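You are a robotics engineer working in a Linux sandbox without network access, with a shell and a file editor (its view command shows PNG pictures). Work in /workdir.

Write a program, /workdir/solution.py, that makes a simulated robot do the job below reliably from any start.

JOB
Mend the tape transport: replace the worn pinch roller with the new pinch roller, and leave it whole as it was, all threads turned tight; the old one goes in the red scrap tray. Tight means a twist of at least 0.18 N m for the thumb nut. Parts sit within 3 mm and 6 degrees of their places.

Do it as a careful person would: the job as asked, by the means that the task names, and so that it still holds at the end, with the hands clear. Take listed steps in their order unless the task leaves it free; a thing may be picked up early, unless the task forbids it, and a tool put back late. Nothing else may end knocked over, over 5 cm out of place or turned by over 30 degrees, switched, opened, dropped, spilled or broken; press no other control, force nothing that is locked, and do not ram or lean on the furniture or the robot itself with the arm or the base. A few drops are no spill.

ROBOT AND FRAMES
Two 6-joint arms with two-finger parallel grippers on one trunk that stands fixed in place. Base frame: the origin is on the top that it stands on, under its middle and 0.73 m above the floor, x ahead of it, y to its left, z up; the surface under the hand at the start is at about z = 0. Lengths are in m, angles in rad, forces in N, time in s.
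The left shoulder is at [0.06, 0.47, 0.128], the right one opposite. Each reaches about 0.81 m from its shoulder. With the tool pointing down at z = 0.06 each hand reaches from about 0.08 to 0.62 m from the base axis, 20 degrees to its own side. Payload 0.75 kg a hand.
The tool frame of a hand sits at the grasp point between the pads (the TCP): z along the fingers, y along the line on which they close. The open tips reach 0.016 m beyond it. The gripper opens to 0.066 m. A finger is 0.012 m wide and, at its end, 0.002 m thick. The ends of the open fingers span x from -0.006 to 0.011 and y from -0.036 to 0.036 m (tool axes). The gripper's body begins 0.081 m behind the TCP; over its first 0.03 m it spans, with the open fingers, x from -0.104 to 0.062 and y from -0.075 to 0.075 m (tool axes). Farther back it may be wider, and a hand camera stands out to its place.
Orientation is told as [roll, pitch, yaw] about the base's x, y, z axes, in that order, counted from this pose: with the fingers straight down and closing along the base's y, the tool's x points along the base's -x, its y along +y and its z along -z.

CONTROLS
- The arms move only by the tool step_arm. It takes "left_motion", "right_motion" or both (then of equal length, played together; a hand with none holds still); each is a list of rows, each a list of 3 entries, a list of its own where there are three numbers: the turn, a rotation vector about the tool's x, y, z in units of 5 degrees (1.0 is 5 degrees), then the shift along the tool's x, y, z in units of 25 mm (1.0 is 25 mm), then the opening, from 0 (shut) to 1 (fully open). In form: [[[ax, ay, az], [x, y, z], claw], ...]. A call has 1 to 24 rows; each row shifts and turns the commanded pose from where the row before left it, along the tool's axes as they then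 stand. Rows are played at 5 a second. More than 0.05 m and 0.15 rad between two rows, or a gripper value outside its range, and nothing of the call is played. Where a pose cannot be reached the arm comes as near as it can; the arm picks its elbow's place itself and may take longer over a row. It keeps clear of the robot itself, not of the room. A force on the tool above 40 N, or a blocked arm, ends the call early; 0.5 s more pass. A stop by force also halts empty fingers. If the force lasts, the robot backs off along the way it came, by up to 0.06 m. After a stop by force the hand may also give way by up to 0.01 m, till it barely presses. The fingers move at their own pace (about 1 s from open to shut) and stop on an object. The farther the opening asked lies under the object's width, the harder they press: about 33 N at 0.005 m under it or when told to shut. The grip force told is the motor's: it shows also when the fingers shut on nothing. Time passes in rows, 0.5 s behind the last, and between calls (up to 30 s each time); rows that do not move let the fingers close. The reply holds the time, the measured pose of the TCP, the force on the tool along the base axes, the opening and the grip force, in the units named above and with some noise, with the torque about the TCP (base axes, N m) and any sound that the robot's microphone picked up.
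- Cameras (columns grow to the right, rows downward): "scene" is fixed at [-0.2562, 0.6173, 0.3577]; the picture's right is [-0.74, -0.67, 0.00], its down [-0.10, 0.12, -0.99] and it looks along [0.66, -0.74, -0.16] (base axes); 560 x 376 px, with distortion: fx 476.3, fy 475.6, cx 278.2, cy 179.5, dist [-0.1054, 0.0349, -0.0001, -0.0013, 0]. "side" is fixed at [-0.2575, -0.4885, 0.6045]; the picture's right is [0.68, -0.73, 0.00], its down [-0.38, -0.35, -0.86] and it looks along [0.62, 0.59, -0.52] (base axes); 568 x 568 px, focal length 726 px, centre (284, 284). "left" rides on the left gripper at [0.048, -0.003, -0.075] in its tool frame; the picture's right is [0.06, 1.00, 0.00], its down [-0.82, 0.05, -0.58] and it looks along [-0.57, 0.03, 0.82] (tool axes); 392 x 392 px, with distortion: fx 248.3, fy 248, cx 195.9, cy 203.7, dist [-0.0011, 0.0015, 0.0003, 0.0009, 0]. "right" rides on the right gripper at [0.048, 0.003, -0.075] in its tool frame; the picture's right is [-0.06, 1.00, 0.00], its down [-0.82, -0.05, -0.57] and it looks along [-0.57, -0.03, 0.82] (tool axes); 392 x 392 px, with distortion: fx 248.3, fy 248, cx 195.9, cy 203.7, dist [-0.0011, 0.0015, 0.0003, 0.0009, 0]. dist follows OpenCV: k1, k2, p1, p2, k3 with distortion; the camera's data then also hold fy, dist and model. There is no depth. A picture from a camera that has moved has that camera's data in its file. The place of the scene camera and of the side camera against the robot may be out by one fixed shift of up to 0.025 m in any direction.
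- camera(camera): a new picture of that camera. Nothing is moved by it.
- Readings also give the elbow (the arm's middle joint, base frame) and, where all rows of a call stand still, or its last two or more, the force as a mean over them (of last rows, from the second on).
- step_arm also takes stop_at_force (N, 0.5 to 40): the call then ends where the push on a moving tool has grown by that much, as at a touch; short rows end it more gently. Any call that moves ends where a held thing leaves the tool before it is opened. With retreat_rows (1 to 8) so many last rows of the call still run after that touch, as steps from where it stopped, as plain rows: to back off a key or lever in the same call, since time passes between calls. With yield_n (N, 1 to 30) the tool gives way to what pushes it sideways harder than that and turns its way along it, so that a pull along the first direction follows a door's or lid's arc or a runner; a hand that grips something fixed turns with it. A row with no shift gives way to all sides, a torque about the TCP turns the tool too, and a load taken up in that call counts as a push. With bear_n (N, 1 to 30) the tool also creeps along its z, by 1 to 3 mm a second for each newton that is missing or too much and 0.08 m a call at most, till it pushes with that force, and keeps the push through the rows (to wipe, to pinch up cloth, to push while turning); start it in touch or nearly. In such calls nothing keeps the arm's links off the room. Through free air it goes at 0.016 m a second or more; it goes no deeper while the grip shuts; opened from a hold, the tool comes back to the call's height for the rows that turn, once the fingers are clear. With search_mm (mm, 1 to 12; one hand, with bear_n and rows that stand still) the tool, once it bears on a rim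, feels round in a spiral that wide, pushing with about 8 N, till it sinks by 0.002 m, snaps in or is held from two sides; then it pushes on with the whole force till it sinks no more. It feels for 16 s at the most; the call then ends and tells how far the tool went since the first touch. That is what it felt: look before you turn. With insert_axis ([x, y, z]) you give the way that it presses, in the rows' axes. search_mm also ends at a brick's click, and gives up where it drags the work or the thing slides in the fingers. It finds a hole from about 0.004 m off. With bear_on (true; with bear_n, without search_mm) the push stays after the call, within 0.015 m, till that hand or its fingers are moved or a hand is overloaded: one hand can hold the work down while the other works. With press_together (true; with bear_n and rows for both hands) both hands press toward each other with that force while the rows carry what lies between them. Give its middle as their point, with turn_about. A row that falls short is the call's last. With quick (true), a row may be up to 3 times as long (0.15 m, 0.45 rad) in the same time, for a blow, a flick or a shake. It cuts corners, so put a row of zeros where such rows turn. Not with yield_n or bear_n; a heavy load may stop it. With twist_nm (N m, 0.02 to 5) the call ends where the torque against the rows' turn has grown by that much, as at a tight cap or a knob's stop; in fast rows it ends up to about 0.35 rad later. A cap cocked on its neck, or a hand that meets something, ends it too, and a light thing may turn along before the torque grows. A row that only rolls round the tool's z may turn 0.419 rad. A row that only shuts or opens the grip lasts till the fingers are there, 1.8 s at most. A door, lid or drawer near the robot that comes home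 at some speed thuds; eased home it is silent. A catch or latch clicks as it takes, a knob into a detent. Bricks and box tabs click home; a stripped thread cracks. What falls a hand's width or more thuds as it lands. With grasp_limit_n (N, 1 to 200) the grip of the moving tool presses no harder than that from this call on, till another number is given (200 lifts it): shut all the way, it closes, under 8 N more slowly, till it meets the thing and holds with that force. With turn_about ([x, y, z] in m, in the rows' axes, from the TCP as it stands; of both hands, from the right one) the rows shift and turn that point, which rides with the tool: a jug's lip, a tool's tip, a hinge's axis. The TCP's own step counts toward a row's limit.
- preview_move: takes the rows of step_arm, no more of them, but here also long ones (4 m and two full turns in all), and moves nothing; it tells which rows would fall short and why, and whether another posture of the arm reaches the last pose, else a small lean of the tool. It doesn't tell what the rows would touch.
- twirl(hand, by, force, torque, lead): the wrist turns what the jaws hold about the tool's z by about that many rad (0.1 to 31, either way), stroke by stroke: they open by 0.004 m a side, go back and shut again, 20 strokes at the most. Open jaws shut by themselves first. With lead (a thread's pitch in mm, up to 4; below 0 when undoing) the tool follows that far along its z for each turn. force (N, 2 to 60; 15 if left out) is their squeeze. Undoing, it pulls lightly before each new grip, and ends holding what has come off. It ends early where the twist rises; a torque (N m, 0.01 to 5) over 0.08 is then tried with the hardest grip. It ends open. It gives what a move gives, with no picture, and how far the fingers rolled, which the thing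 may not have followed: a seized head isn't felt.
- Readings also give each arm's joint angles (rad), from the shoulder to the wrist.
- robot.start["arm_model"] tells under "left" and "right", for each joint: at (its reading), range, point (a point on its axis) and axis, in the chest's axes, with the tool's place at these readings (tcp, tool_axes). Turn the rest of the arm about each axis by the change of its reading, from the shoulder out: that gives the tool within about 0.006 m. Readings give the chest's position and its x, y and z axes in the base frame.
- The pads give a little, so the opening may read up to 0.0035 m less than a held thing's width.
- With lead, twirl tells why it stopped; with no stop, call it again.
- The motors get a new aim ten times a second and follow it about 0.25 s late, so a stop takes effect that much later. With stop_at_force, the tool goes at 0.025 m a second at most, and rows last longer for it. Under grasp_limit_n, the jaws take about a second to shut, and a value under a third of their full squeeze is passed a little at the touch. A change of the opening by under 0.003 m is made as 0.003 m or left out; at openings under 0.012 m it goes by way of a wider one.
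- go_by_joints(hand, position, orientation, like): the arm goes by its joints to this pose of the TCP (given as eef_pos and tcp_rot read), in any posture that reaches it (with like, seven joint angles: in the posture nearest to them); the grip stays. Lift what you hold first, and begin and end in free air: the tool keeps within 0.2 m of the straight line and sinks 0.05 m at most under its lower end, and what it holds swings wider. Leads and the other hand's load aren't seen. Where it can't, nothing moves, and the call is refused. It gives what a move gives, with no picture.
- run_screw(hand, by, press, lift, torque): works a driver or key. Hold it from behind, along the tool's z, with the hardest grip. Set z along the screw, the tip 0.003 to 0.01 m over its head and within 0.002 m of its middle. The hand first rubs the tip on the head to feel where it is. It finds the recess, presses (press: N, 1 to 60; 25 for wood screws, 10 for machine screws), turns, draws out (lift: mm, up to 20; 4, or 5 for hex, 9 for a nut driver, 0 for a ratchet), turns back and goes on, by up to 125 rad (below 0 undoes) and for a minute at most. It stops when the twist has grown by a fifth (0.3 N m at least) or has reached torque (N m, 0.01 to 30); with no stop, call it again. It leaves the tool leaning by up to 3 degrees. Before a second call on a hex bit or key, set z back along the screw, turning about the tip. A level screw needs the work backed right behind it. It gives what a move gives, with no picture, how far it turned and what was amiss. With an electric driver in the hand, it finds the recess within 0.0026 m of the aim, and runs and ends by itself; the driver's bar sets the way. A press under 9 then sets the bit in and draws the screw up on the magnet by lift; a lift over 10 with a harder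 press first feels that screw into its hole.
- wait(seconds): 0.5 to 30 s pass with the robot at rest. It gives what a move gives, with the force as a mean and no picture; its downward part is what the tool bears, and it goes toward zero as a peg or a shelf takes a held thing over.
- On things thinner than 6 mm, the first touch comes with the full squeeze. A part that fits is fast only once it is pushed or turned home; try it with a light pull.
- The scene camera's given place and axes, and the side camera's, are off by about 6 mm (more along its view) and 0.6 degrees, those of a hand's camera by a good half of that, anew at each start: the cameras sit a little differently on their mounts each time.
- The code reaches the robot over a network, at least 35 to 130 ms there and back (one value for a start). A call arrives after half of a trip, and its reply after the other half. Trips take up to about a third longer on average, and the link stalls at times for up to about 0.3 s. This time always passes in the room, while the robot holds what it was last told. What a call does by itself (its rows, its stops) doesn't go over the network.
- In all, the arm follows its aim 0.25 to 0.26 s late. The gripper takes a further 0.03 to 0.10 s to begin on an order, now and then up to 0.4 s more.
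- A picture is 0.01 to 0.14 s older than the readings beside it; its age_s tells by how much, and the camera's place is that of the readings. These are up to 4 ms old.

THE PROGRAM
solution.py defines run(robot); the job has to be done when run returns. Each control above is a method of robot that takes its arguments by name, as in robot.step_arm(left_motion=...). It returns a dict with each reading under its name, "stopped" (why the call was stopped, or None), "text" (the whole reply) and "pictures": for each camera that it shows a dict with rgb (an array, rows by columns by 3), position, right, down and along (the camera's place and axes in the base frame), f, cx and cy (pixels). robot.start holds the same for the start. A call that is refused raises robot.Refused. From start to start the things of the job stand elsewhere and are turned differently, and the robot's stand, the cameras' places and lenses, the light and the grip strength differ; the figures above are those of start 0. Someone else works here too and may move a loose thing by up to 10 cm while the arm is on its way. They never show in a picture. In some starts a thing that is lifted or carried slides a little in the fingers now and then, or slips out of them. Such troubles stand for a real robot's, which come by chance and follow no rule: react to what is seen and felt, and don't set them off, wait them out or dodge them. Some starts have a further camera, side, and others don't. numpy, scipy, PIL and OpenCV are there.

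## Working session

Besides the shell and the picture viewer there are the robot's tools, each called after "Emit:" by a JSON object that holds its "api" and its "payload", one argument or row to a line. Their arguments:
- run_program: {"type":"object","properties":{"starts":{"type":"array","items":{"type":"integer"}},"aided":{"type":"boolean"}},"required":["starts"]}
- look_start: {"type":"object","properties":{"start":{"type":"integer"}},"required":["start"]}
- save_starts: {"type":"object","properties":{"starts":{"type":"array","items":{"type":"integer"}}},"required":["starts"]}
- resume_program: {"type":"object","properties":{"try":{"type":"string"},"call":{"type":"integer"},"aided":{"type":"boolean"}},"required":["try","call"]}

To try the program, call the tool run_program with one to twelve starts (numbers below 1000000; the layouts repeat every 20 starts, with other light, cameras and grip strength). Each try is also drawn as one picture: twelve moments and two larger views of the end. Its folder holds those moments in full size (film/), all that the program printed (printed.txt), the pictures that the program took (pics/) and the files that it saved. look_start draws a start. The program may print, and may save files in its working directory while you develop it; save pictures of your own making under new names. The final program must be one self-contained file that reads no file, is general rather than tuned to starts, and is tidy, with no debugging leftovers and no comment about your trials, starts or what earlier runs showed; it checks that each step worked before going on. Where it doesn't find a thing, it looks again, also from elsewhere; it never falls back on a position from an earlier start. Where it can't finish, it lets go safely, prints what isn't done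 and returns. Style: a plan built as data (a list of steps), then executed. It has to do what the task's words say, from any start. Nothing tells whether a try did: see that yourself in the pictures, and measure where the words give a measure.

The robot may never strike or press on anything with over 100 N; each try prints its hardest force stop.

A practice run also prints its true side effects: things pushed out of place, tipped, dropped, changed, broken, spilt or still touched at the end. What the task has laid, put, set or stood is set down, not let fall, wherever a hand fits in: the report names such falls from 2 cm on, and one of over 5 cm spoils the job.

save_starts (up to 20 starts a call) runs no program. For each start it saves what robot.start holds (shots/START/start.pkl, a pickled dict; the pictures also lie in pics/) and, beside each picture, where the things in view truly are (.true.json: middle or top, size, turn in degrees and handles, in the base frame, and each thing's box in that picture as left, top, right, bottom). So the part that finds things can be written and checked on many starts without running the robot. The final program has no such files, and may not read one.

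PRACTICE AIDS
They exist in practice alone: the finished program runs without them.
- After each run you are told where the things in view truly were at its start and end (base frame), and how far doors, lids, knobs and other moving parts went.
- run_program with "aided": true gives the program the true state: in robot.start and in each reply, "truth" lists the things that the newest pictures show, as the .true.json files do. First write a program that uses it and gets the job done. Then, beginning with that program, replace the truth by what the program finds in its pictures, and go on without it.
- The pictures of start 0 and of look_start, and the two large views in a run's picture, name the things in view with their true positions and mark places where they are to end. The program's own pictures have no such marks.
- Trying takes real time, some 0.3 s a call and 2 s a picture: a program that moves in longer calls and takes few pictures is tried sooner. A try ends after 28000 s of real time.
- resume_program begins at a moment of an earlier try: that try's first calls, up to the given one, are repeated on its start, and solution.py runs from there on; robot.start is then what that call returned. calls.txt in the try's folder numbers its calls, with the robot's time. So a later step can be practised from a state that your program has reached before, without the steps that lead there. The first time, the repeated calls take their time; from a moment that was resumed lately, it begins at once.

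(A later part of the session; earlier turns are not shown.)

Emit:
{"api": "run_program", "payload": {
  "starts": [4,5,7,9,10,11,12,13,14,15,16,19],
  "aided": true
}}

```text
start 4: the program ran to its end; ended at 1097 s after 782 calls; force stops 0; side effects: none; picture: runs/014_start4/film.png
truly, at the start (base frame, m): tape guide middle [0.335, 0.172, 0.063], turned -90.0 degrees; tape guide middle [0.335, 0.008, 0.063], turned -90.0 degrees; new pinch roller middle [0.256, -0.208, 0.017], turned 140.0 degrees; roller cap middle [0.321, 0.062, 0.07], turned -90.0 degrees; head shield middle [0.335, 0.09, 0.088], turned -90.0 degrees; cover spacer middle [0.335, 0.008, 0.092], turned -90.0 degrees; head cover middle [0.335, 0.09, 0.105], turned -90.0 degrees; thumb nut middle [0.335, 0.172, 0.118], turned -90.0 degrees; thumb nut middle [0.335, 0.008, 0.118], turned -90.0 degrees; worn pinch roller middle [0.321, 0.062, 0.056], turned -90.0 degrees; scrap top [0.43, -0.175, 0.013], turned -90.0 degrees; tape transport middle [0.335, 0.09, 0.066], turned -90.0 degrees; red scrap tray middle [0.43, -0.175, 0.02], turned -90.0 degrees; tape transport work board middle [0.335, 0.09, 0.005], turned -90.0 degrees; tape transport leaflet middle [0.605, 0.09, 0.133], turned -90.0 degrees; yellow choir t-shirt middle [0.28, -0.454, 0.033], its own corners (two of the hem, then the upper outer ends) [[0.214, -0.457, 0.002], [0.27, -0.459, 0.001], [0.308, -0.553, 0.001], [0.222, -0.376, 0.006]], the middle of its top edge [0.362, -0.46, 0.002], 20% lying open
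truly, at the end (base frame, m): tape guide middle [0.334, 0.171, 0.063], turned -90.0 degrees; tape guide middle [0.333, 0.007, 0.063], turned -90.0 degrees; new pinch roller middle [0.319, 0.062, 0.056], turned 138.0 degrees; roller cap middle [0.319, 0.061, 0.07], turned -93.0 degrees; head shield middle [0.333, 0.09, 0.088], turned -90.0 degrees; cover spacer middle [0.333, 0.007, 0.092], turned -63.0 degrees; head cover middle [0.333, 0.089, 0.105], turned -90.0 degrees; thumb nut middle [0.333, 0.171, 0.118], turned -120.0 degrees; thumb nut middle [0.333, 0.007, 0.118], turned -33.0 degrees; worn pinch roller middle [0.432, -0.177, 0.021], turned -90.0 degrees; scrap top [0.43, -0.176, 0.013], turned -90.0 degrees; yellow choir t-shirt middle [0.28, -0.454, 0.033], its own corners (two of the hem, then the upper outer ends) [[0.214, -0.457, 0.002], [0.27, -0.459, 0.001], [0.308, -0.553, 0.001], [0.222, -0.376, 0.006]], the middle of its top edge [0.362, -0.46, 0.002], 20% lying open; red scrap tray middle [0.43, -0.176, 0.02], turned -90.0 degrees; tape transport middle [0.333, 0.089, 0.066], turned -90.0 degrees; tape transport work board middle [0.335, 0.089, 0.005], turned -90.0 degrees; orange record cloth middle [0.278, 0.613, 0.02], its own corners [[0.265, 0.605, 0.001], [0.205, 0.541, 0.006], [0.345, 0.55, 0.001], [0.32, 0.688, 0.001]], 29% lying open
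start_nut left nut: the left nut slipped out of the fingers
DONE

start 5: the program ran to its end; ended at 968 s after 672 calls; force stops 0; side effects: none; picture: runs/014_start5/film.png
truly, at the start (base frame, m): tape guide middle [0.335, 0.272, 0.063], turned -90.0 degrees; tape guide middle [0.335, 0.108, 0.063], turned -90.0 degrees; new pinch roller middle [0.238, -0.05, 0.017], turned -107.0 degrees; roller cap middle [0.321, 0.162, 0.07], turned -90.0 degrees; head shield middle [0.335, 0.19, 0.088], turned -90.0 degrees; head cover middle [0.335, 0.19, 0.105], turned -90.0 degrees; thumb nut middle [0.335, 0.272, 0.118], turned -90.0 degrees; thumb nut middle [0.335, 0.108, 0.118], turned -90.0 degrees; worn pinch roller middle [0.321, 0.162, 0.056], turned -90.0 degrees; scrap top [0.348, -0.033, 0.013], turned -131.0 degrees; yellow choir t-shirt middle [0.28, -0.354, 0.033], its own corners (two of the hem, then the upper outer ends) [[0.214, -0.357, 0.002], [0.271, -0.359, 0.001], [0.308, -0.452, 0.001], [0.223, -0.276, 0.006]], the middle of its top edge [0.362, -0.36, 0.002], 20% lying open; tape transport middle [0.335, 0.19, 0.066], turned -90.0 degrees; tape transport work board middle [0.335, 0.19, 0.005], turned -90.0 degrees; plywood locker door middle [0.339, -0.835, 0.325], turned to 0.0 degrees (shut 0.0, open 85.0); tape transport leaflet middle [0.605, 0.19, 0.133], turned -90.0 degrees
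truly, at the end (base frame, m): tape guide middle [0.334, 0.272, 0.063], turned -90.0 degrees; tape guide middle [0.334, 0.108, 0.063], turned -90.0 degrees; new pinch roller middle [0.32, 0.162, 0.056], turned -108.0 degrees; roller cap middle [0.32, 0.162, 0.07], turned -90.0 degrees; head shield middle [0.334, 0.19, 0.088], turned -90.0 degrees; head cover middle [0.335, 0.19, 0.105], turned -90.0 degrees; thumb nut middle [0.334, 0.272, 0.118], turned -118.0 degrees; thumb nut middle [0.334, 0.108, 0.118], turned -75.0 degrees; worn pinch roller middle [0.349, -0.033, 0.021], turned -85.0 degrees; scrap top [0.348, -0.033, 0.013], turned -130.0 degrees; yellow choir t-shirt middle [0.28, -0.354, 0.033], its own corners (two of the hem, then the upper outer ends) [[0.214, -0.357, 0.002], [0.271, -0.359, 0.001], [0.308, -0.452, 0.001], [0.223, -0.276, 0.006]], the middle of its top edge [0.362, -0.36, 0.002], 20% lying open; tape transport middle [0.334, 0.19, 0.066], turned -90.0 degrees; tape transport work board middle [0.335, 0.19, 0.005], turned -90.0 degrees; red scrap tray middle [0.348, -0.033, 0.02], turned -130.0 degrees; tape transport leaflet middle [0.605, 0.19, 0.133], turned -90.0 degrees; orange record cloth middle [0.278, 0.713, 0.02], its own corners [[0.265, 0.705, 0.001], [0.205, 0.641, 0.006], [0.345, 0.65, 0.001], [0.32, 0.788, 0.001]], 29% lying open
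truly, parts that move: plywood locker door turns from 0 (shut) to 85 (open) degrees: 0 at the start, 0 to 0 on the way, 0 at the end
DONE

start 7: the program ran to its end; ended at 1123 s after 817 calls; force stops 0; side effects: none; picture: runs/014_start7/film.png
truly, at the start (base frame, m): tape guide middle [0.335, 0.172, 0.063], turned -90.0 degrees; tape guide middle [0.335, 0.008, 0.063], turned -90.0 degrees; new pinch roller middle [0.166, -0.161, 0.014], turned 75.0 degrees; roller cap middle [0.321, 0.062, 0.07], turned -90.0 degrees; head shield middle [0.335, 0.09, 0.088], turned -90.0 degrees; cover spacer middle [0.335, 0.008, 0.092], turned -90.0 degrees; head cover middle [0.335, 0.09, 0.105], turned -90.0 degrees; thumb nut middle [0.335, 0.172, 0.118], turned -90.0 degrees; thumb nut middle [0.335, 0.008, 0.118], turned -90.0 degrees; worn pinch roller middle [0.321, 0.062, 0.056], turned -90.0 degrees; scrap top [0.314, -0.156, 0.013], turned -128.0 degrees; red scrap tray middle [0.314, -0.156, 0.02], turned -128.0 degrees; tape transport middle [0.335, 0.09, 0.066], turned -90.0 degrees; tape transport work board middle [0.335, 0.09, 0.005], turned -90.0 degrees; tape transport leaflet middle [0.605, 0.09, 0.133], turned -90.0 degrees
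truly, at the end (base frame, m): tape guide middle [0.333, 0.173, 0.063], turned -90.0 degrees; tape guide middle [0.333, 0.01, 0.063], turned -90.0 degrees; new pinch roller middle [0.319, 0.063, 0.056], turned -45.0 degrees; roller cap middle [0.319, 0.063, 0.07], turned -93.0 degrees; head shield middle [0.332, 0.091, 0.088], turned -90.0 degrees; cover spacer middle [0.333, 0.009, 0.092], turned -90.0 degrees; head cover middle [0.334, 0.091, 0.105], turned -90.0 degrees; thumb nut middle [0.333, 0.173, 0.118], turned -93.0 degrees; thumb nut middle [0.333, 0.009, 0.118], turned -86.0 degrees; worn pinch roller middle [0.315, -0.157, 0.021], turned -83.0 degrees; scrap top [0.314, -0.156, 0.013], turned -128.0 degrees; yellow choir t-shirt middle [0.28, -0.454, 0.033], its own corners (two of the hem, then the upper outer ends) [[0.214, -0.457, 0.002], [0.27, -0.459, 0.001], [0.308, -0.553, 0.001], [0.222, -0.376, 0.006]], the middle of its top edge [0.362, -0.46, 0.002], 20% lying open; red scrap tray middle [0.314, -0.156, 0.02], turned -128.0 degrees; tape transport middle [0.333, 0.091, 0.066], turned -90.0 degrees; tape transport work board middle [0.335, 0.09, 0.005], turned -90.0 degrees; orange record cloth middle [0.278, 0.613, 0.02], its own corners [[0.265, 0.605, 0.001], [0.205, 0.541, 0.006], [0.345, 0.55, 0.001], [0.32, 0.688, 0.001]], 29% lying open
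start_nut left nut: the left nut slipped out of the fingers
DONE

start 9: the program ran to its end; ended at 1359 s after 981 calls; force stops 0; side effects: none; picture: runs/014_start9/film.png
truly, at the start (base frame, m): tape guide middle [0.335, 0.172, 0.063], turned -90.0 degrees; tape guide middle [0.335, 0.008, 0.063], turned -90.0 degrees; new pinch roller middle [0.244, -0.146, 0.017], turned 69.0 degrees; roller cap middle [0.321, 0.062, 0.07], turned -90.0 degrees; head shield middle [0.335, 0.09, 0.088], turned -90.0 degrees; cover spacer middle [0.335, 0.172, 0.092], turned -90.0 degrees; cover spacer middle [0.335, 0.008, 0.092], turned -90.0 degrees; head cover middle [0.335, 0.09, 0.105], turned -90.0 degrees; thumb nut middle [0.335, 0.172, 0.118], turned -90.0 degrees; thumb nut middle [0.335, 0.008, 0.118], turned -90.0 degrees; worn pinch roller middle [0.321, 0.062, 0.056], turned -90.0 degrees; scrap top [0.43, -0.175, 0.013], turned -90.0 degrees; tape transport middle [0.335, 0.09, 0.066], turned -90.0 degrees; tape transport work board middle [0.335, 0.09, 0.005], turned -90.0 degrees; red scrap tray middle [0.43, -0.175, 0.02], turned -90.0 degrees; tape transport leaflet middle [0.605, 0.09, 0.133], turned -90.0 degrees
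truly, at the end (base frame, m): tape guide middle [0.335, 0.172, 0.063], turned -91.0 degrees; tape guide middle [0.332, 0.009, 0.063], turned -91.0 degrees; new pinch roller middle [0.319, 0.063, 0.056], turned 160.0 degrees; roller cap middle [0.319, 0.063, 0.07], turned -67.0 degrees; head shield middle [0.334, 0.09, 0.088], turned -91.0 degrees; cover spacer middle [0.334, 0.173, 0.092], turned -91.0 degrees; cover spacer middle [0.332, 0.009, 0.092], turned -96.0 degrees; head cover middle [0.333, 0.091, 0.105], turned -91.0 degrees; thumb nut middle [0.334, 0.173, 0.118], turned -11.0 degrees; thumb nut middle [0.332, 0.009, 0.118], turned -90.0 degrees; worn pinch roller middle [0.429, -0.174, 0.021], turned -91.0 degrees; scrap top [0.43, -0.176, 0.013], turned -90.0 degrees; yellow choir t-shirt middle [0.28, -0.454, 0.033], its own corners (two of the hem, then the upper outer ends) [[0.214, -0.457, 0.002], [0.27, -0.459, 0.001], [0.308, -0.553, 0.001], [0.222, -0.376, 0.006]], the middle of its top edge [0.362, -0.46, 0.002], 20% lying open; red scrap tray middle [0.43, -0.176, 0.02], turned -90.0 degrees; tape transport middle [0.333, 0.091, 0.066], turned -91.0 degrees; tape transport work board middle [0.335, 0.089, 0.005], turned -90.0 degrees
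put_on new roller: the new roller does not go on
put_on new roller: the new roller is not where it was
put_on cap: the cap does not go on
start_nut left nut: the left nut does not go on
DONE

start 10: the program ran to its end; ended at 1191 s after 855 calls; force stops 0; side effects: none; picture: runs/014_start10/film.png
truly, at the start (base frame, m): tape guide middle [0.335, 0.172, 0.063], turned -90.0 degrees; tape guide middle [0.335, 0.008, 0.063], turned -90.0 degrees; new pinch roller middle [0.202, -0.108, 0.017], turned 99.0 degrees; roller cap middle [0.321, 0.062, 0.07], turned -90.0 degrees; head shield middle [0.335, 0.09, 0.088], turned -90.0 degrees; cover spacer middle [0.335, 0.008, 0.092], turned -90.0 degrees; head cover middle [0.335, 0.09, 0.105], turned -90.0 degrees; thumb nut middle [0.335, 0.172, 0.118], turned -90.0 degrees; thumb nut middle [0.335, 0.008, 0.118], turned -90.0 degrees; worn pinch roller middle [0.321, 0.062, 0.056], turned -90.0 degrees; scrap top [0.43, -0.175, 0.013], turned -90.0 degrees; tape transport middle [0.335, 0.09, 0.066], turned -90.0 degrees; tape transport work board middle [0.335, 0.09, 0.005], turned -90.0 degrees; red scrap tray middle [0.43, -0.175, 0.02], turned -90.0 degrees; tape transport leaflet middle [0.605, 0.09, 0.133], turned -90.0 degrees; yellow choir t-shirt middle [0.28, -0.454, 0.033], its own corners (two of the hem, then the upper outer ends) [[0.214, -0.457, 0.002], [0.27, -0.459, 0.001], [0.308, -0.553, 0.001], [0.222, -0.376, 0.006]], the middle of its top edge [0.362, -0.46, 0.002], 20% lying open
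truly, at the end (base frame, m): tape guide middle [0.336, 0.172, 0.063], turned -90.0 degrees; tape guide middle [0.335, 0.008, 0.063], turned -90.0 degrees; new pinch roller middle [0.321, 0.061, 0.056], turned 101.0 degrees; roller cap middle [0.321, 0.062, 0.07], turned -47.0 degrees; head shield middle [0.335, 0.089, 0.088], turned -91.0 degrees; cover spacer middle [0.334, 0.007, 0.092], turned -103.0 degrees; head cover middle [0.335, 0.09, 0.105], turned -90.0 degrees; thumb nut middle [0.335, 0.172, 0.118], turned -134.0 degrees; thumb nut middle [0.335, 0.008, 0.118], turned -89.0 degrees; worn pinch roller middle [0.431, -0.175, 0.021], turned -90.0 degrees; scrap top [0.431, -0.176, 0.013], turned -90.0 degrees; yellow choir t-shirt middle [0.28, -0.454, 0.033], its own corners (two of the hem, then the upper outer ends) [[0.214, -0.457, 0.002], [0.27, -0.459, 0.001], [0.308, -0.553, 0.001], [0.222, -0.376, 0.006]], the middle of its top edge [0.362, -0.46, 0.002], 20% lying open; red scrap tray middle [0.431, -0.176, 0.02], turned -90.0 degrees; tape transport middle [0.335, 0.09, 0.066], turned -90.0 degrees; tape transport work board middle [0.336, 0.089, 0.005], turned -90.0 degrees; orange record cloth middle [0.278, 0.613, 0.02], its own corners [[0.265, 0.605, 0.001], [0.205, 0.541, 0.006], [0.345, 0.55, 0.001], [0.32, 0.688, 0.001]], 29% lying open
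put_on cap: the cap does not go on
DONE

start 11: the program ran to its end; ended at 1019 s after 694 calls; force stops 0; side effects: none; picture: runs/014_start11/film.png
truly, at the start (base frame, m): tape guide middle [0.335, 0.272, 0.063], turned -90.0 degrees; tape guide middle [0.335, 0.108, 0.063], turned -90.0 degrees; new pinch roller middle [0.138, -0.001, 0.008], turned 106.0 degrees; roller cap middle [0.321, 0.162, 0.07], turned -90.0 degrees; head shield middle [0.335, 0.19, 0.088], turned -90.0 degrees; cover spacer middle [0.335, 0.272, 0.092], turned -90.0 degrees; head cover middle [0.335, 0.19, 0.105], turned -90.0 degrees; thumb nut middle [0.335, 0.272, 0.118], turned -90.0 degrees; thumb nut middle [0.335, 0.108, 0.118], turned -90.0 degrees; worn pinch roller middle [0.321, 0.162, 0.056], turned -90.0 degrees; scrap top [0.43, -0.075, 0.013], turned -90.0 degrees; yellow choir t-shirt middle [0.28, -0.354, 0.033], its own corners (two of the hem, then the upper outer ends) [[0.214, -0.357, 0.002], [0.271, -0.359, 0.001], [0.308, -0.452, 0.001], [0.223, -0.276, 0.006]], the middle of its top edge [0.362, -0.36, 0.002], 20% lying open; tape transport middle [0.335, 0.19, 0.066], turned -90.0 degrees; plywood locker door middle [0.339, -0.835, 0.325], turned to 0.0 degrees (shut 0.0, open 85.0); tape transport work board middle [0.335, 0.19, 0.005], turned -90.0 degrees; tape transport leaflet middle [0.605, 0.19, 0.133], turned -90.0 degrees
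truly, at the end (base frame, m): tape guide middle [0.333, 0.272, 0.063], turned -90.0 degrees; tape guide middle [0.334, 0.108, 0.063], turned -90.0 degrees; new pinch roller middle [0.32, 0.162, 0.056], turned -105.0 degrees; roller cap middle [0.32, 0.162, 0.07], turned -81.0 degrees; head shield middle [0.335, 0.19, 0.088], turned -90.0 degrees; cover spacer middle [0.333, 0.272, 0.092], turned -74.0 degrees; head cover middle [0.334, 0.189, 0.105], turned -89.0 degrees; thumb nut middle [0.333, 0.272, 0.118], turned -134.0 degrees; thumb nut middle [0.335, 0.108, 0.118], turned -77.0 degrees; worn pinch roller middle [0.432, -0.076, 0.021], turned -90.0 degrees; scrap top [0.43, -0.075, 0.013], turned -90.0 degrees; yellow choir t-shirt middle [0.28, -0.354, 0.033], its own corners (two of the hem, then the upper outer ends) [[0.214, -0.357, 0.002], [0.271, -0.359, 0.001], [0.308, -0.452, 0.001], [0.223, -0.276, 0.006]], the middle of its top edge [0.362, -0.36, 0.002], 20% lying open; tape transport middle [0.334, 0.19, 0.066], turned -90.0 degrees; tape transport work board middle [0.335, 0.19, 0.005], turned -90.0 degrees; red scrap tray middle [0.43, -0.075, 0.02], turned -90.0 degrees; tape transport leaflet middle [0.605, 0.19, 0.133], turned -90.0 degrees
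truly, parts that move: plywood locker door turns from 0 (shut) to 85 (open) degrees: 0 at the start, 0 to 0 on the way, 0 at the end
put_on new roller: the new roller is not where it was
put_on new roller: the new roller is not where it was
put_on new roller: the new roller is not seen in the fingers
DONE

start 12: the program ran to its end; ended at 1137 s after 760 calls; force stops 0; side effects: none; picture: runs/014_start12/film.png
truly, at the start (base frame, m): tape guide middle [0.335, 0.172, 0.063], turned -90.0 degrees; tape guide middle [0.335, 0.008, 0.063], turned -90.0 degrees; new pinch roller middle [0.188, -0.161, 0.017], turned 64.0 degrees; roller cap middle [0.321, 0.062, 0.07], turned -90.0 degrees; head shield middle [0.335, 0.09, 0.088], turned -90.0 degrees; cover spacer middle [0.335, 0.172, 0.092], turned -90.0 degrees; head cover middle [0.335, 0.09, 0.105], turned -90.0 degrees; thumb nut middle [0.335, 0.172, 0.118], turned -90.0 degrees; thumb nut middle [0.335, 0.008, 0.118], turned -90.0 degrees; worn pinch roller middle [0.321, 0.062, 0.056], turned -90.0 degrees; scrap top [0.43, -0.175, 0.013], turned -90.0 degrees; tape transport middle [0.335, 0.09, 0.066], turned -90.0 degrees; tape transport work board middle [0.335, 0.09, 0.005], turned -90.0 degrees; red scrap tray middle [0.43, -0.175, 0.02], turned -90.0 degrees; tape transport leaflet middle [0.605, 0.09, 0.133], turned -90.0 degrees; yellow choir t-shirt middle [0.28, -0.454, 0.033], its own corners (two of the hem, then the upper outer ends) [[0.214, -0.457, 0.002], [0.27, -0.459, 0.001], [0.308, -0.553, 0.001], [0.222, -0.376, 0.006]], the middle of its top edge [0.362, -0.46, 0.002], 20% lying open
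truly, at the end (base frame, m): tape guide middle [0.331, 0.173, 0.063], turned -92.0 degrees; tape guide middle [0.326, 0.009, 0.063], turned -92.0 degrees; new pinch roller middle [0.314, 0.063, 0.056], turned 136.0 degrees; roller cap middle [0.314, 0.064, 0.07], turned -98.0 degrees; head shield middle [0.329, 0.092, 0.088], turned -92.0 degrees; cover spacer middle [0.331, 0.173, 0.092], turned -93.0 degrees; head cover middle [0.329, 0.091, 0.105], turned -92.0 degrees; thumb nut middle [0.331, 0.173, 0.118], turned -103.0 degrees; thumb nut middle [0.326, 0.009, 0.118], turned -170.0 degrees; worn pinch roller middle [0.431, -0.176, 0.021], turned -92.0 degrees; scrap top [0.43, -0.175, 0.013], turned -90.0 degrees; yellow choir t-shirt middle [0.28, -0.454, 0.033], its own corners (two of the hem, then the upper outer ends) [[0.214, -0.457, 0.002], [0.27, -0.459, 0.001], [0.308, -0.553, 0.001], [0.222, -0.376, 0.006]], the middle of its top edge [0.362, -0.46, 0.002], 20% lying open; red scrap tray middle [0.43, -0.175, 0.02], turned -90.0 degrees; tape transport middle [0.329, 0.091, 0.066], turned -92.0 degrees; tape transport work board middle [0.335, 0.09, 0.005], turned -90.0 degrees; orange record cloth middle [0.278, 0.613, 0.02], its own corners [[0.265, 0.605, 0.001], [0.205, 0.541, 0.006], [0.345, 0.55, 0.001], [0.32, 0.688, 0.001]], 29% lying open
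put_on cap: the cap is not in its place
DONE

start 13: the program ran to its end; ended at 809 s after 462 calls; force stops 0; side effects: none; picture: runs/014_start13/film.png
truly, at the start (base frame, m): tape guide middle [0.335, 0.172, 0.063], turned -90.0 degrees; tape guide middle [0.335, 0.008, 0.063], turned -90.0 degrees; new pinch roller middle [0.141, -0.127, 0.008], turned 67.0 degrees; roller cap middle [0.321, 0.062, 0.07], turned -90.0 degrees; head shield middle [0.335, 0.09, 0.088], turned -90.0 degrees; head cover middle [0.335, 0.09, 0.105], turned -90.0 degrees; thumb nut middle [0.335, 0.172, 0.118], turned -90.0 degrees; thumb nut middle [0.335, 0.008, 0.118], turned -90.0 degrees; worn pinch roller middle [0.321, 0.062, 0.056], turned -90.0 degrees; scrap top [0.286, -0.186, 0.013], turned -91.0 degrees; tape transport middle [0.335, 0.09, 0.066], turned -90.0 degrees; tape transport work board middle [0.335, 0.09, 0.005], turned -90.0 degrees; red scrap tray middle [0.286, -0.186, 0.02], turned -91.0 degrees; tape transport leaflet middle [0.605, 0.052, 0.133], turned -90.0 degrees; yellow choir t-shirt middle [0.28, -0.454, 0.033], its own corners (two of the hem, then the upper outer ends) [[0.214, -0.457, 0.002], [0.27, -0.459, 0.001], [0.308, -0.553, 0.001], [0.222, -0.376, 0.006]], the middle of its top edge [0.362, -0.46, 0.002], 20% lying open
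truly, at the end (base frame, m): tape guide middle [0.335, 0.172, 0.063], turned -90.0 degrees; tape guide middle [0.335, 0.008, 0.063], turned -66.0 degrees; new pinch roller middle [0.321, 0.062, 0.056], turned 67.0 degrees; roller cap middle [0.32, 0.062, 0.07], turned -86.0 degrees; head shield middle [0.35, 0.277, 0.017], turned 179.0 degrees; cover spacer middle [0.207, 0.16, 0.016], turned -94.0 degrees; cover spacer middle [0.207, 0.11, 0.016], turned -90.0 degrees; head cover middle [0.349, 0.375, 0.015], turned -180.0 degrees; thumb nut middle [0.209, 0.221, 0.016], turned -44.0 degrees; thumb nut middle [0.208, 0.281, 0.016], turned -74.0 degrees; worn pinch roller middle [0.207, 0.001, 0.017], turned -91.0 degrees; scrap top [0.286, -0.186, 0.013], turned -91.0 degrees; yellow choir t-shirt middle [0.28, -0.454, 0.033], its own corners (two of the hem, then the upper outer ends) [[0.214, -0.457, 0.002], [0.27, -0.459, 0.001], [0.308, -0.553, 0.001], [0.222, -0.376, 0.006]], the middle of its top edge [0.362, -0.46, 0.002], 20% lying open; red scrap tray middle [0.286, -0.186, 0.02], turned -91.0 degrees; tape transport middle [0.334, 0.09, 0.066], turned -90.0 degrees; tape transport work board middle [0.335, 0.09, 0.005], turned -90.0 degrees
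put_on cap: the cap does not go on
push_home cap: the cap is not home
push_home cap: the cap is not where it was
push_home cap: the cap is not where it was
push_home cap: the cap is not where it was
push_home cap: the cap is not where it was
push_home cap: the cap is not where it was
FAILED at 14

start 14: the program ran to its end; ended at 1114 s after 799 calls; force stops 0; side effects: none; picture: runs/014_start14/film.png
truly, at the start (base frame, m): tape guide middle [0.335, 0.172, 0.063], turned -90.0 degrees; tape guide middle [0.335, 0.008, 0.063], turned -90.0 degrees; new pinch roller middle [0.264, -0.2, 0.017], turned 72.0 degrees; roller cap middle [0.321, 0.062, 0.07], turned -90.0 degrees; head shield middle [0.335, 0.09, 0.088], turned -90.0 degrees; cover spacer middle [0.335, 0.008, 0.092], turned -90.0 degrees; head cover middle [0.335, 0.09, 0.105], turned -90.0 degrees; thumb nut middle [0.335, 0.172, 0.118], turned -90.0 degrees; thumb nut middle [0.335, 0.008, 0.118], turned -90.0 degrees; worn pinch roller middle [0.321, 0.062, 0.056], turned -90.0 degrees; scrap top [0.43, -0.175, 0.013], turned -90.0 degrees; red scrap tray middle [0.43, -0.175, 0.02], turned -90.0 degrees; tape transport middle [0.335, 0.09, 0.066], turned -90.0 degrees; tape transport work board middle [0.335, 0.09, 0.005], turned -90.0 degrees; tape transport leaflet middle [0.605, 0.09, 0.133], turned -90.0 degrees; yellow choir t-shirt middle [0.28, -0.454, 0.033], its own corners (two of the hem, then the upper outer ends) [[0.214, -0.457, 0.002], [0.27, -0.459, 0.001], [0.308, -0.553, 0.001], [0.222, -0.376, 0.006]], the middle of its top edge [0.362, -0.46, 0.002], 20% lying open
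truly, at the end (base frame, m): tape guide middle [0.332, 0.173, 0.063], turned -90.0 degrees; tape guide middle [0.331, 0.009, 0.063], turned -90.0 degrees; new pinch roller middle [0.317, 0.063, 0.056], turned 74.0 degrees; roller cap middle [0.317, 0.064, 0.07], turned -104.0 degrees; head shield middle [0.332, 0.092, 0.088], turned -91.0 degrees; cover spacer middle [0.331, 0.009, 0.092], turned -102.0 degrees; head cover middle [0.332, 0.091, 0.105], turned -90.0 degrees; thumb nut middle [0.332, 0.173, 0.118], turned -87.0 degrees; thumb nut middle [0.331, 0.009, 0.118], turned -89.0 degrees; worn pinch roller middle [0.429, -0.175, 0.021], turned -91.0 degrees; scrap top [0.431, -0.175, 0.013], turned -90.0 degrees; yellow choir t-shirt middle [0.28, -0.454, 0.033], its own corners (two of the hem, then the upper outer ends) [[0.214, -0.457, 0.002], [0.27, -0.459, 0.001], [0.308, -0.553, 0.001], [0.222, -0.376, 0.006]], the middle of its top edge [0.362, -0.46, 0.002], 20% lying open; red scrap tray middle [0.431, -0.175, 0.02], turned -90.0 degrees; tape transport middle [0.331, 0.091, 0.066], turned -90.0 degrees; tape transport work board middle [0.336, 0.09, 0.005], turned -90.0 degrees; orange record cloth middle [0.278, 0.613, 0.02], its own corners [[0.265, 0.605, 0.001], [0.205, 0.541, 0.006], [0.345, 0.55, 0.001], [0.32, 0.688, 0.001]], 29% lying open
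DONE

start 15: the program ran to its end; ended at 1114 s after 807 calls; force stops 0; side effects: none; picture: runs/014_start15/film.png
truly, at the start (base frame, m): tape guide middle [0.335, 0.172, 0.063], turned -90.0 degrees; tape guide middle [0.335, 0.008, 0.063], turned -90.0 degrees; new pinch roller middle [0.268, -0.133, 0.017], turned 142.0 degrees; roller cap middle [0.321, 0.062, 0.07], turned -90.0 degrees; head shield middle [0.335, 0.09, 0.088], turned -90.0 degrees; cover spacer middle [0.335, 0.008, 0.092], turned -90.0 degrees; head cover middle [0.335, 0.09, 0.105], turned -90.0 degrees; thumb nut middle [0.335, 0.172, 0.118], turned -90.0 degrees; thumb nut middle [0.335, 0.008, 0.118], turned -90.0 degrees; worn pinch roller middle [0.321, 0.062, 0.056], turned -90.0 degrees; scrap top [0.43, -0.175, 0.013], turned -90.0 degrees; tape transport middle [0.335, 0.09, 0.066], turned -90.0 degrees; tape transport work board middle [0.335, 0.09, 0.005], turned -90.0 degrees; red scrap tray middle [0.43, -0.175, 0.02], turned -90.0 degrees; tape transport leaflet middle [0.605, 0.09, 0.133], turned -90.0 degrees
truly, at the end (base frame, m): tape guide middle [0.334, 0.171, 0.063], turned -90.0 degrees; tape guide middle [0.335, 0.007, 0.063], turned -90.0 degrees; new pinch roller middle [0.32, 0.061, 0.056], turned 141.0 degrees; roller cap middle [0.321, 0.061, 0.07], turned -95.0 degrees; head shield middle [0.335, 0.089, 0.088], turned -90.0 degrees; cover spacer middle [0.335, 0.007, 0.092], turned -96.0 degrees; head cover middle [0.335, 0.089, 0.105], turned -90.0 degrees; thumb nut middle [0.334, 0.171, 0.118], turned -121.0 degrees; thumb nut middle [0.335, 0.007, 0.118], turned -104.0 degrees; worn pinch roller middle [0.431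, -0.177, 0.021], turned -92.0 degrees; scrap top [0.431, -0.176, 0.013], turned -90.0 degrees; yellow choir t-shirt middle [0.28, -0.454, 0.033], its own corners (two of the hem, then the upper outer ends) [[0.214, -0.457, 0.002], [0.27, -0.459, 0.001], [0.308, -0.553, 0.001], [0.222, -0.376, 0.006]], the middle of its top edge [0.362, -0.46, 0.002], 20% lying open; red scrap tray middle [0.431, -0.176, 0.02], turned -90.0 degrees; tape transport middle [0.335, 0.089, 0.066], turned -90.0 degrees; tape transport work board middle [0.336, 0.089, 0.005], turned -90.0 degrees; orange record cloth middle [0.278, 0.613, 0.02], its own corners [[0.265, 0.605, 0.001], [0.205, 0.541, 0.006], [0.345, 0.55, 0.001], [0.32, 0.688, 0.001]], 29% lying open
DONE

start 16: the program ran to its end; ended at 875 s after 561 calls; force stops 4, the hardest at 48 N; side effects: none; picture: runs/014_start16/film.png
truly, at the start (base frame, m): tape guide middle [0.335, 0.008, 0.063], turned -90.0 degrees; new pinch roller middle [0.211, -0.123, 0.017], turned -77.0 degrees; roller cap middle [0.321, 0.062, 0.07], turned -90.0 degrees; head shield middle [0.335, 0.09, 0.088], turned -90.0 degrees; cover spacer middle [0.335, 0.008, 0.092], turned -90.0 degrees; head cover middle [0.335, 0.09, 0.105], turned -90.0 degrees; thumb nut middle [0.335, 0.172, 0.118], turned -90.0 degrees; thumb nut middle [0.335, 0.008, 0.118], turned -90.0 degrees; worn pinch roller middle [0.321, 0.062, 0.056], turned -90.0 degrees; scrap top [0.352, -0.13, 0.013], turned 31.0 degrees; red scrap tray middle [0.352, -0.13, 0.02], turned 31.0 degrees; tape transport middle [0.335, 0.09, 0.066], turned -90.0 degrees; tape transport work board middle [0.335, 0.09, 0.005], turned -90.0 degrees; tape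 transport leaflet middle [0.605, 0.09, 0.133], turned -90.0 degrees
truly, at the end (base frame, m): tape guide middle [0.335, 0.171, 0.063], turned -90.0 degrees; tape guide middle [0.335, 0.007, 0.063], turned -90.0 degrees; new pinch roller middle [0.321, 0.061, 0.056], turned -31.0 degrees; roller cap middle [0.216, -0.075, 0.021], turned -176.0 degrees; head shield middle [0.352, 0.28, 0.017], turned 0.0 degrees; cover spacer middle [0.207, 0.28, 0.016], turned -90.0 degrees; cover spacer middle [0.207, 0.098, 0.016], turned -89.0 degrees; head cover middle [0.35, 0.373, 0.015], turned 0.0 degrees; thumb nut middle [0.208, 0.219, 0.016], turned -72.0 degrees; thumb nut middle [0.208, 0.159, 0.016], turned -73.0 degrees; worn pinch roller middle [0.207, -0.002, 0.017], turned -90.0 degrees; scrap top [0.353, -0.131, 0.013], turned 31.0 degrees; yellow choir t-shirt middle [0.28, -0.454, 0.033], its own corners (two of the hem, then the upper outer ends) [[0.214, -0.457, 0.002], [0.27, -0.459, 0.001], [0.308, -0.553, 0.001], [0.222, -0.376, 0.006]], the middle of its top edge [0.362, -0.46, 0.002], 20% lying open; red scrap tray middle [0.353, -0.131, 0.02], turned 31.0 degrees; tape transport middle [0.335, 0.089, 0.066], turned -90.0 degrees; tape transport work board middle [0.335, 0.089, 0.005], turned -90.0 degrees
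put_on new roller: the new roller does not go on
put_on cap: the fingers missed the cap
put_on cap: the left arm was hindered: stopped in row 4 (left hand): the force on the tool passed its limit at 40 N (the readings are from after the stop); the commanded pose is now the measured one
put_on cap: the cap is not where it was
put_on cap: the fingers missed the cap
put_on cap: the fingers missed the cap
put_on cap: the cap is not where it was
FAILED at 13

start 19: the program ran to its end; ended at 1036 s after 730 calls; force stops 0; side effects: none; picture: runs/014_start19/film.png
truly, at the start (base frame, m): tape guide middle [0.335, 0.172, 0.063], turned -90.0 degrees; tape guide middle [0.335, 0.008, 0.063], turned -90.0 degrees; new pinch roller middle [0.117, -0.1, 0.008], turned -142.0 degrees; roller cap middle [0.321, 0.062, 0.07], turned -90.0 degrees; head shield middle [0.335, 0.09, 0.088], turned -90.0 degrees; head cover middle [0.335, 0.09, 0.105], turned -90.0 degrees; thumb nut middle [0.335, 0.172, 0.118], turned -90.0 degrees; thumb nut middle [0.335, 0.008, 0.118], turned -90.0 degrees; worn pinch roller middle [0.321, 0.062, 0.056], turned -90.0 degrees; scrap top [0.43, -0.175, 0.013], turned -90.0 degrees; tape transport middle [0.335, 0.09, 0.066], turned -90.0 degrees; tape transport work board middle [0.335, 0.09, 0.005], turned -90.0 degrees; red scrap tray middle [0.43, -0.175, 0.02], turned -90.0 degrees; tape transport leaflet middle [0.606, 0.094, 0.133], turned -90.0 degrees
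truly, at the end (base frame, m): tape guide middle [0.333, 0.173, 0.063], turned -90.0 degrees; tape guide middle [0.332, 0.009, 0.063], turned -90.0 degrees; new pinch roller middle [0.318, 0.063, 0.056], turned -130.0 degrees; roller cap middle [0.319, 0.063, 0.07], turned -90.0 degrees; head shield middle [0.332, 0.092, 0.088], turned -90.0 degrees; head cover middle [0.333, 0.092, 0.105], turned -90.0 degrees; thumb nut middle [0.333, 0.173, 0.118], turned -104.0 degrees; thumb nut middle [0.332, 0.009, 0.118], turned -89.0 degrees; worn pinch roller middle [0.432, -0.175, 0.021], turned -91.0 degrees; scrap top [0.43, -0.175, 0.013], turned -90.0 degrees; yellow choir t-shirt middle [0.28, -0.454, 0.033], its own corners (two of the hem, then the upper outer ends) [[0.214, -0.457, 0.002], [0.27, -0.459, 0.001], [0.308, -0.553, 0.001], [0.222, -0.376, 0.006]], the middle of its top edge [0.362, -0.46, 0.002], 20% lying open; red scrap tray middle [0.43, -0.175, 0.02], turned -90.0 degrees; tape transport middle [0.333, 0.091, 0.066], turned -90.0 degrees; tape transport work board middle [0.335, 0.09, 0.005], turned -90.0 degrees; orange record cloth middle [0.278, 0.613, 0.02], its own corners [[0.265, 0.605, 0.001], [0.205, 0.541, 0.006], [0.345, 0.55, 0.001], [0.32, 0.688, 0.001]], 29% lying open; tape transport leaflet middle [0.606, 0.094, 0.133], turned -90.0 degrees
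DONE
```

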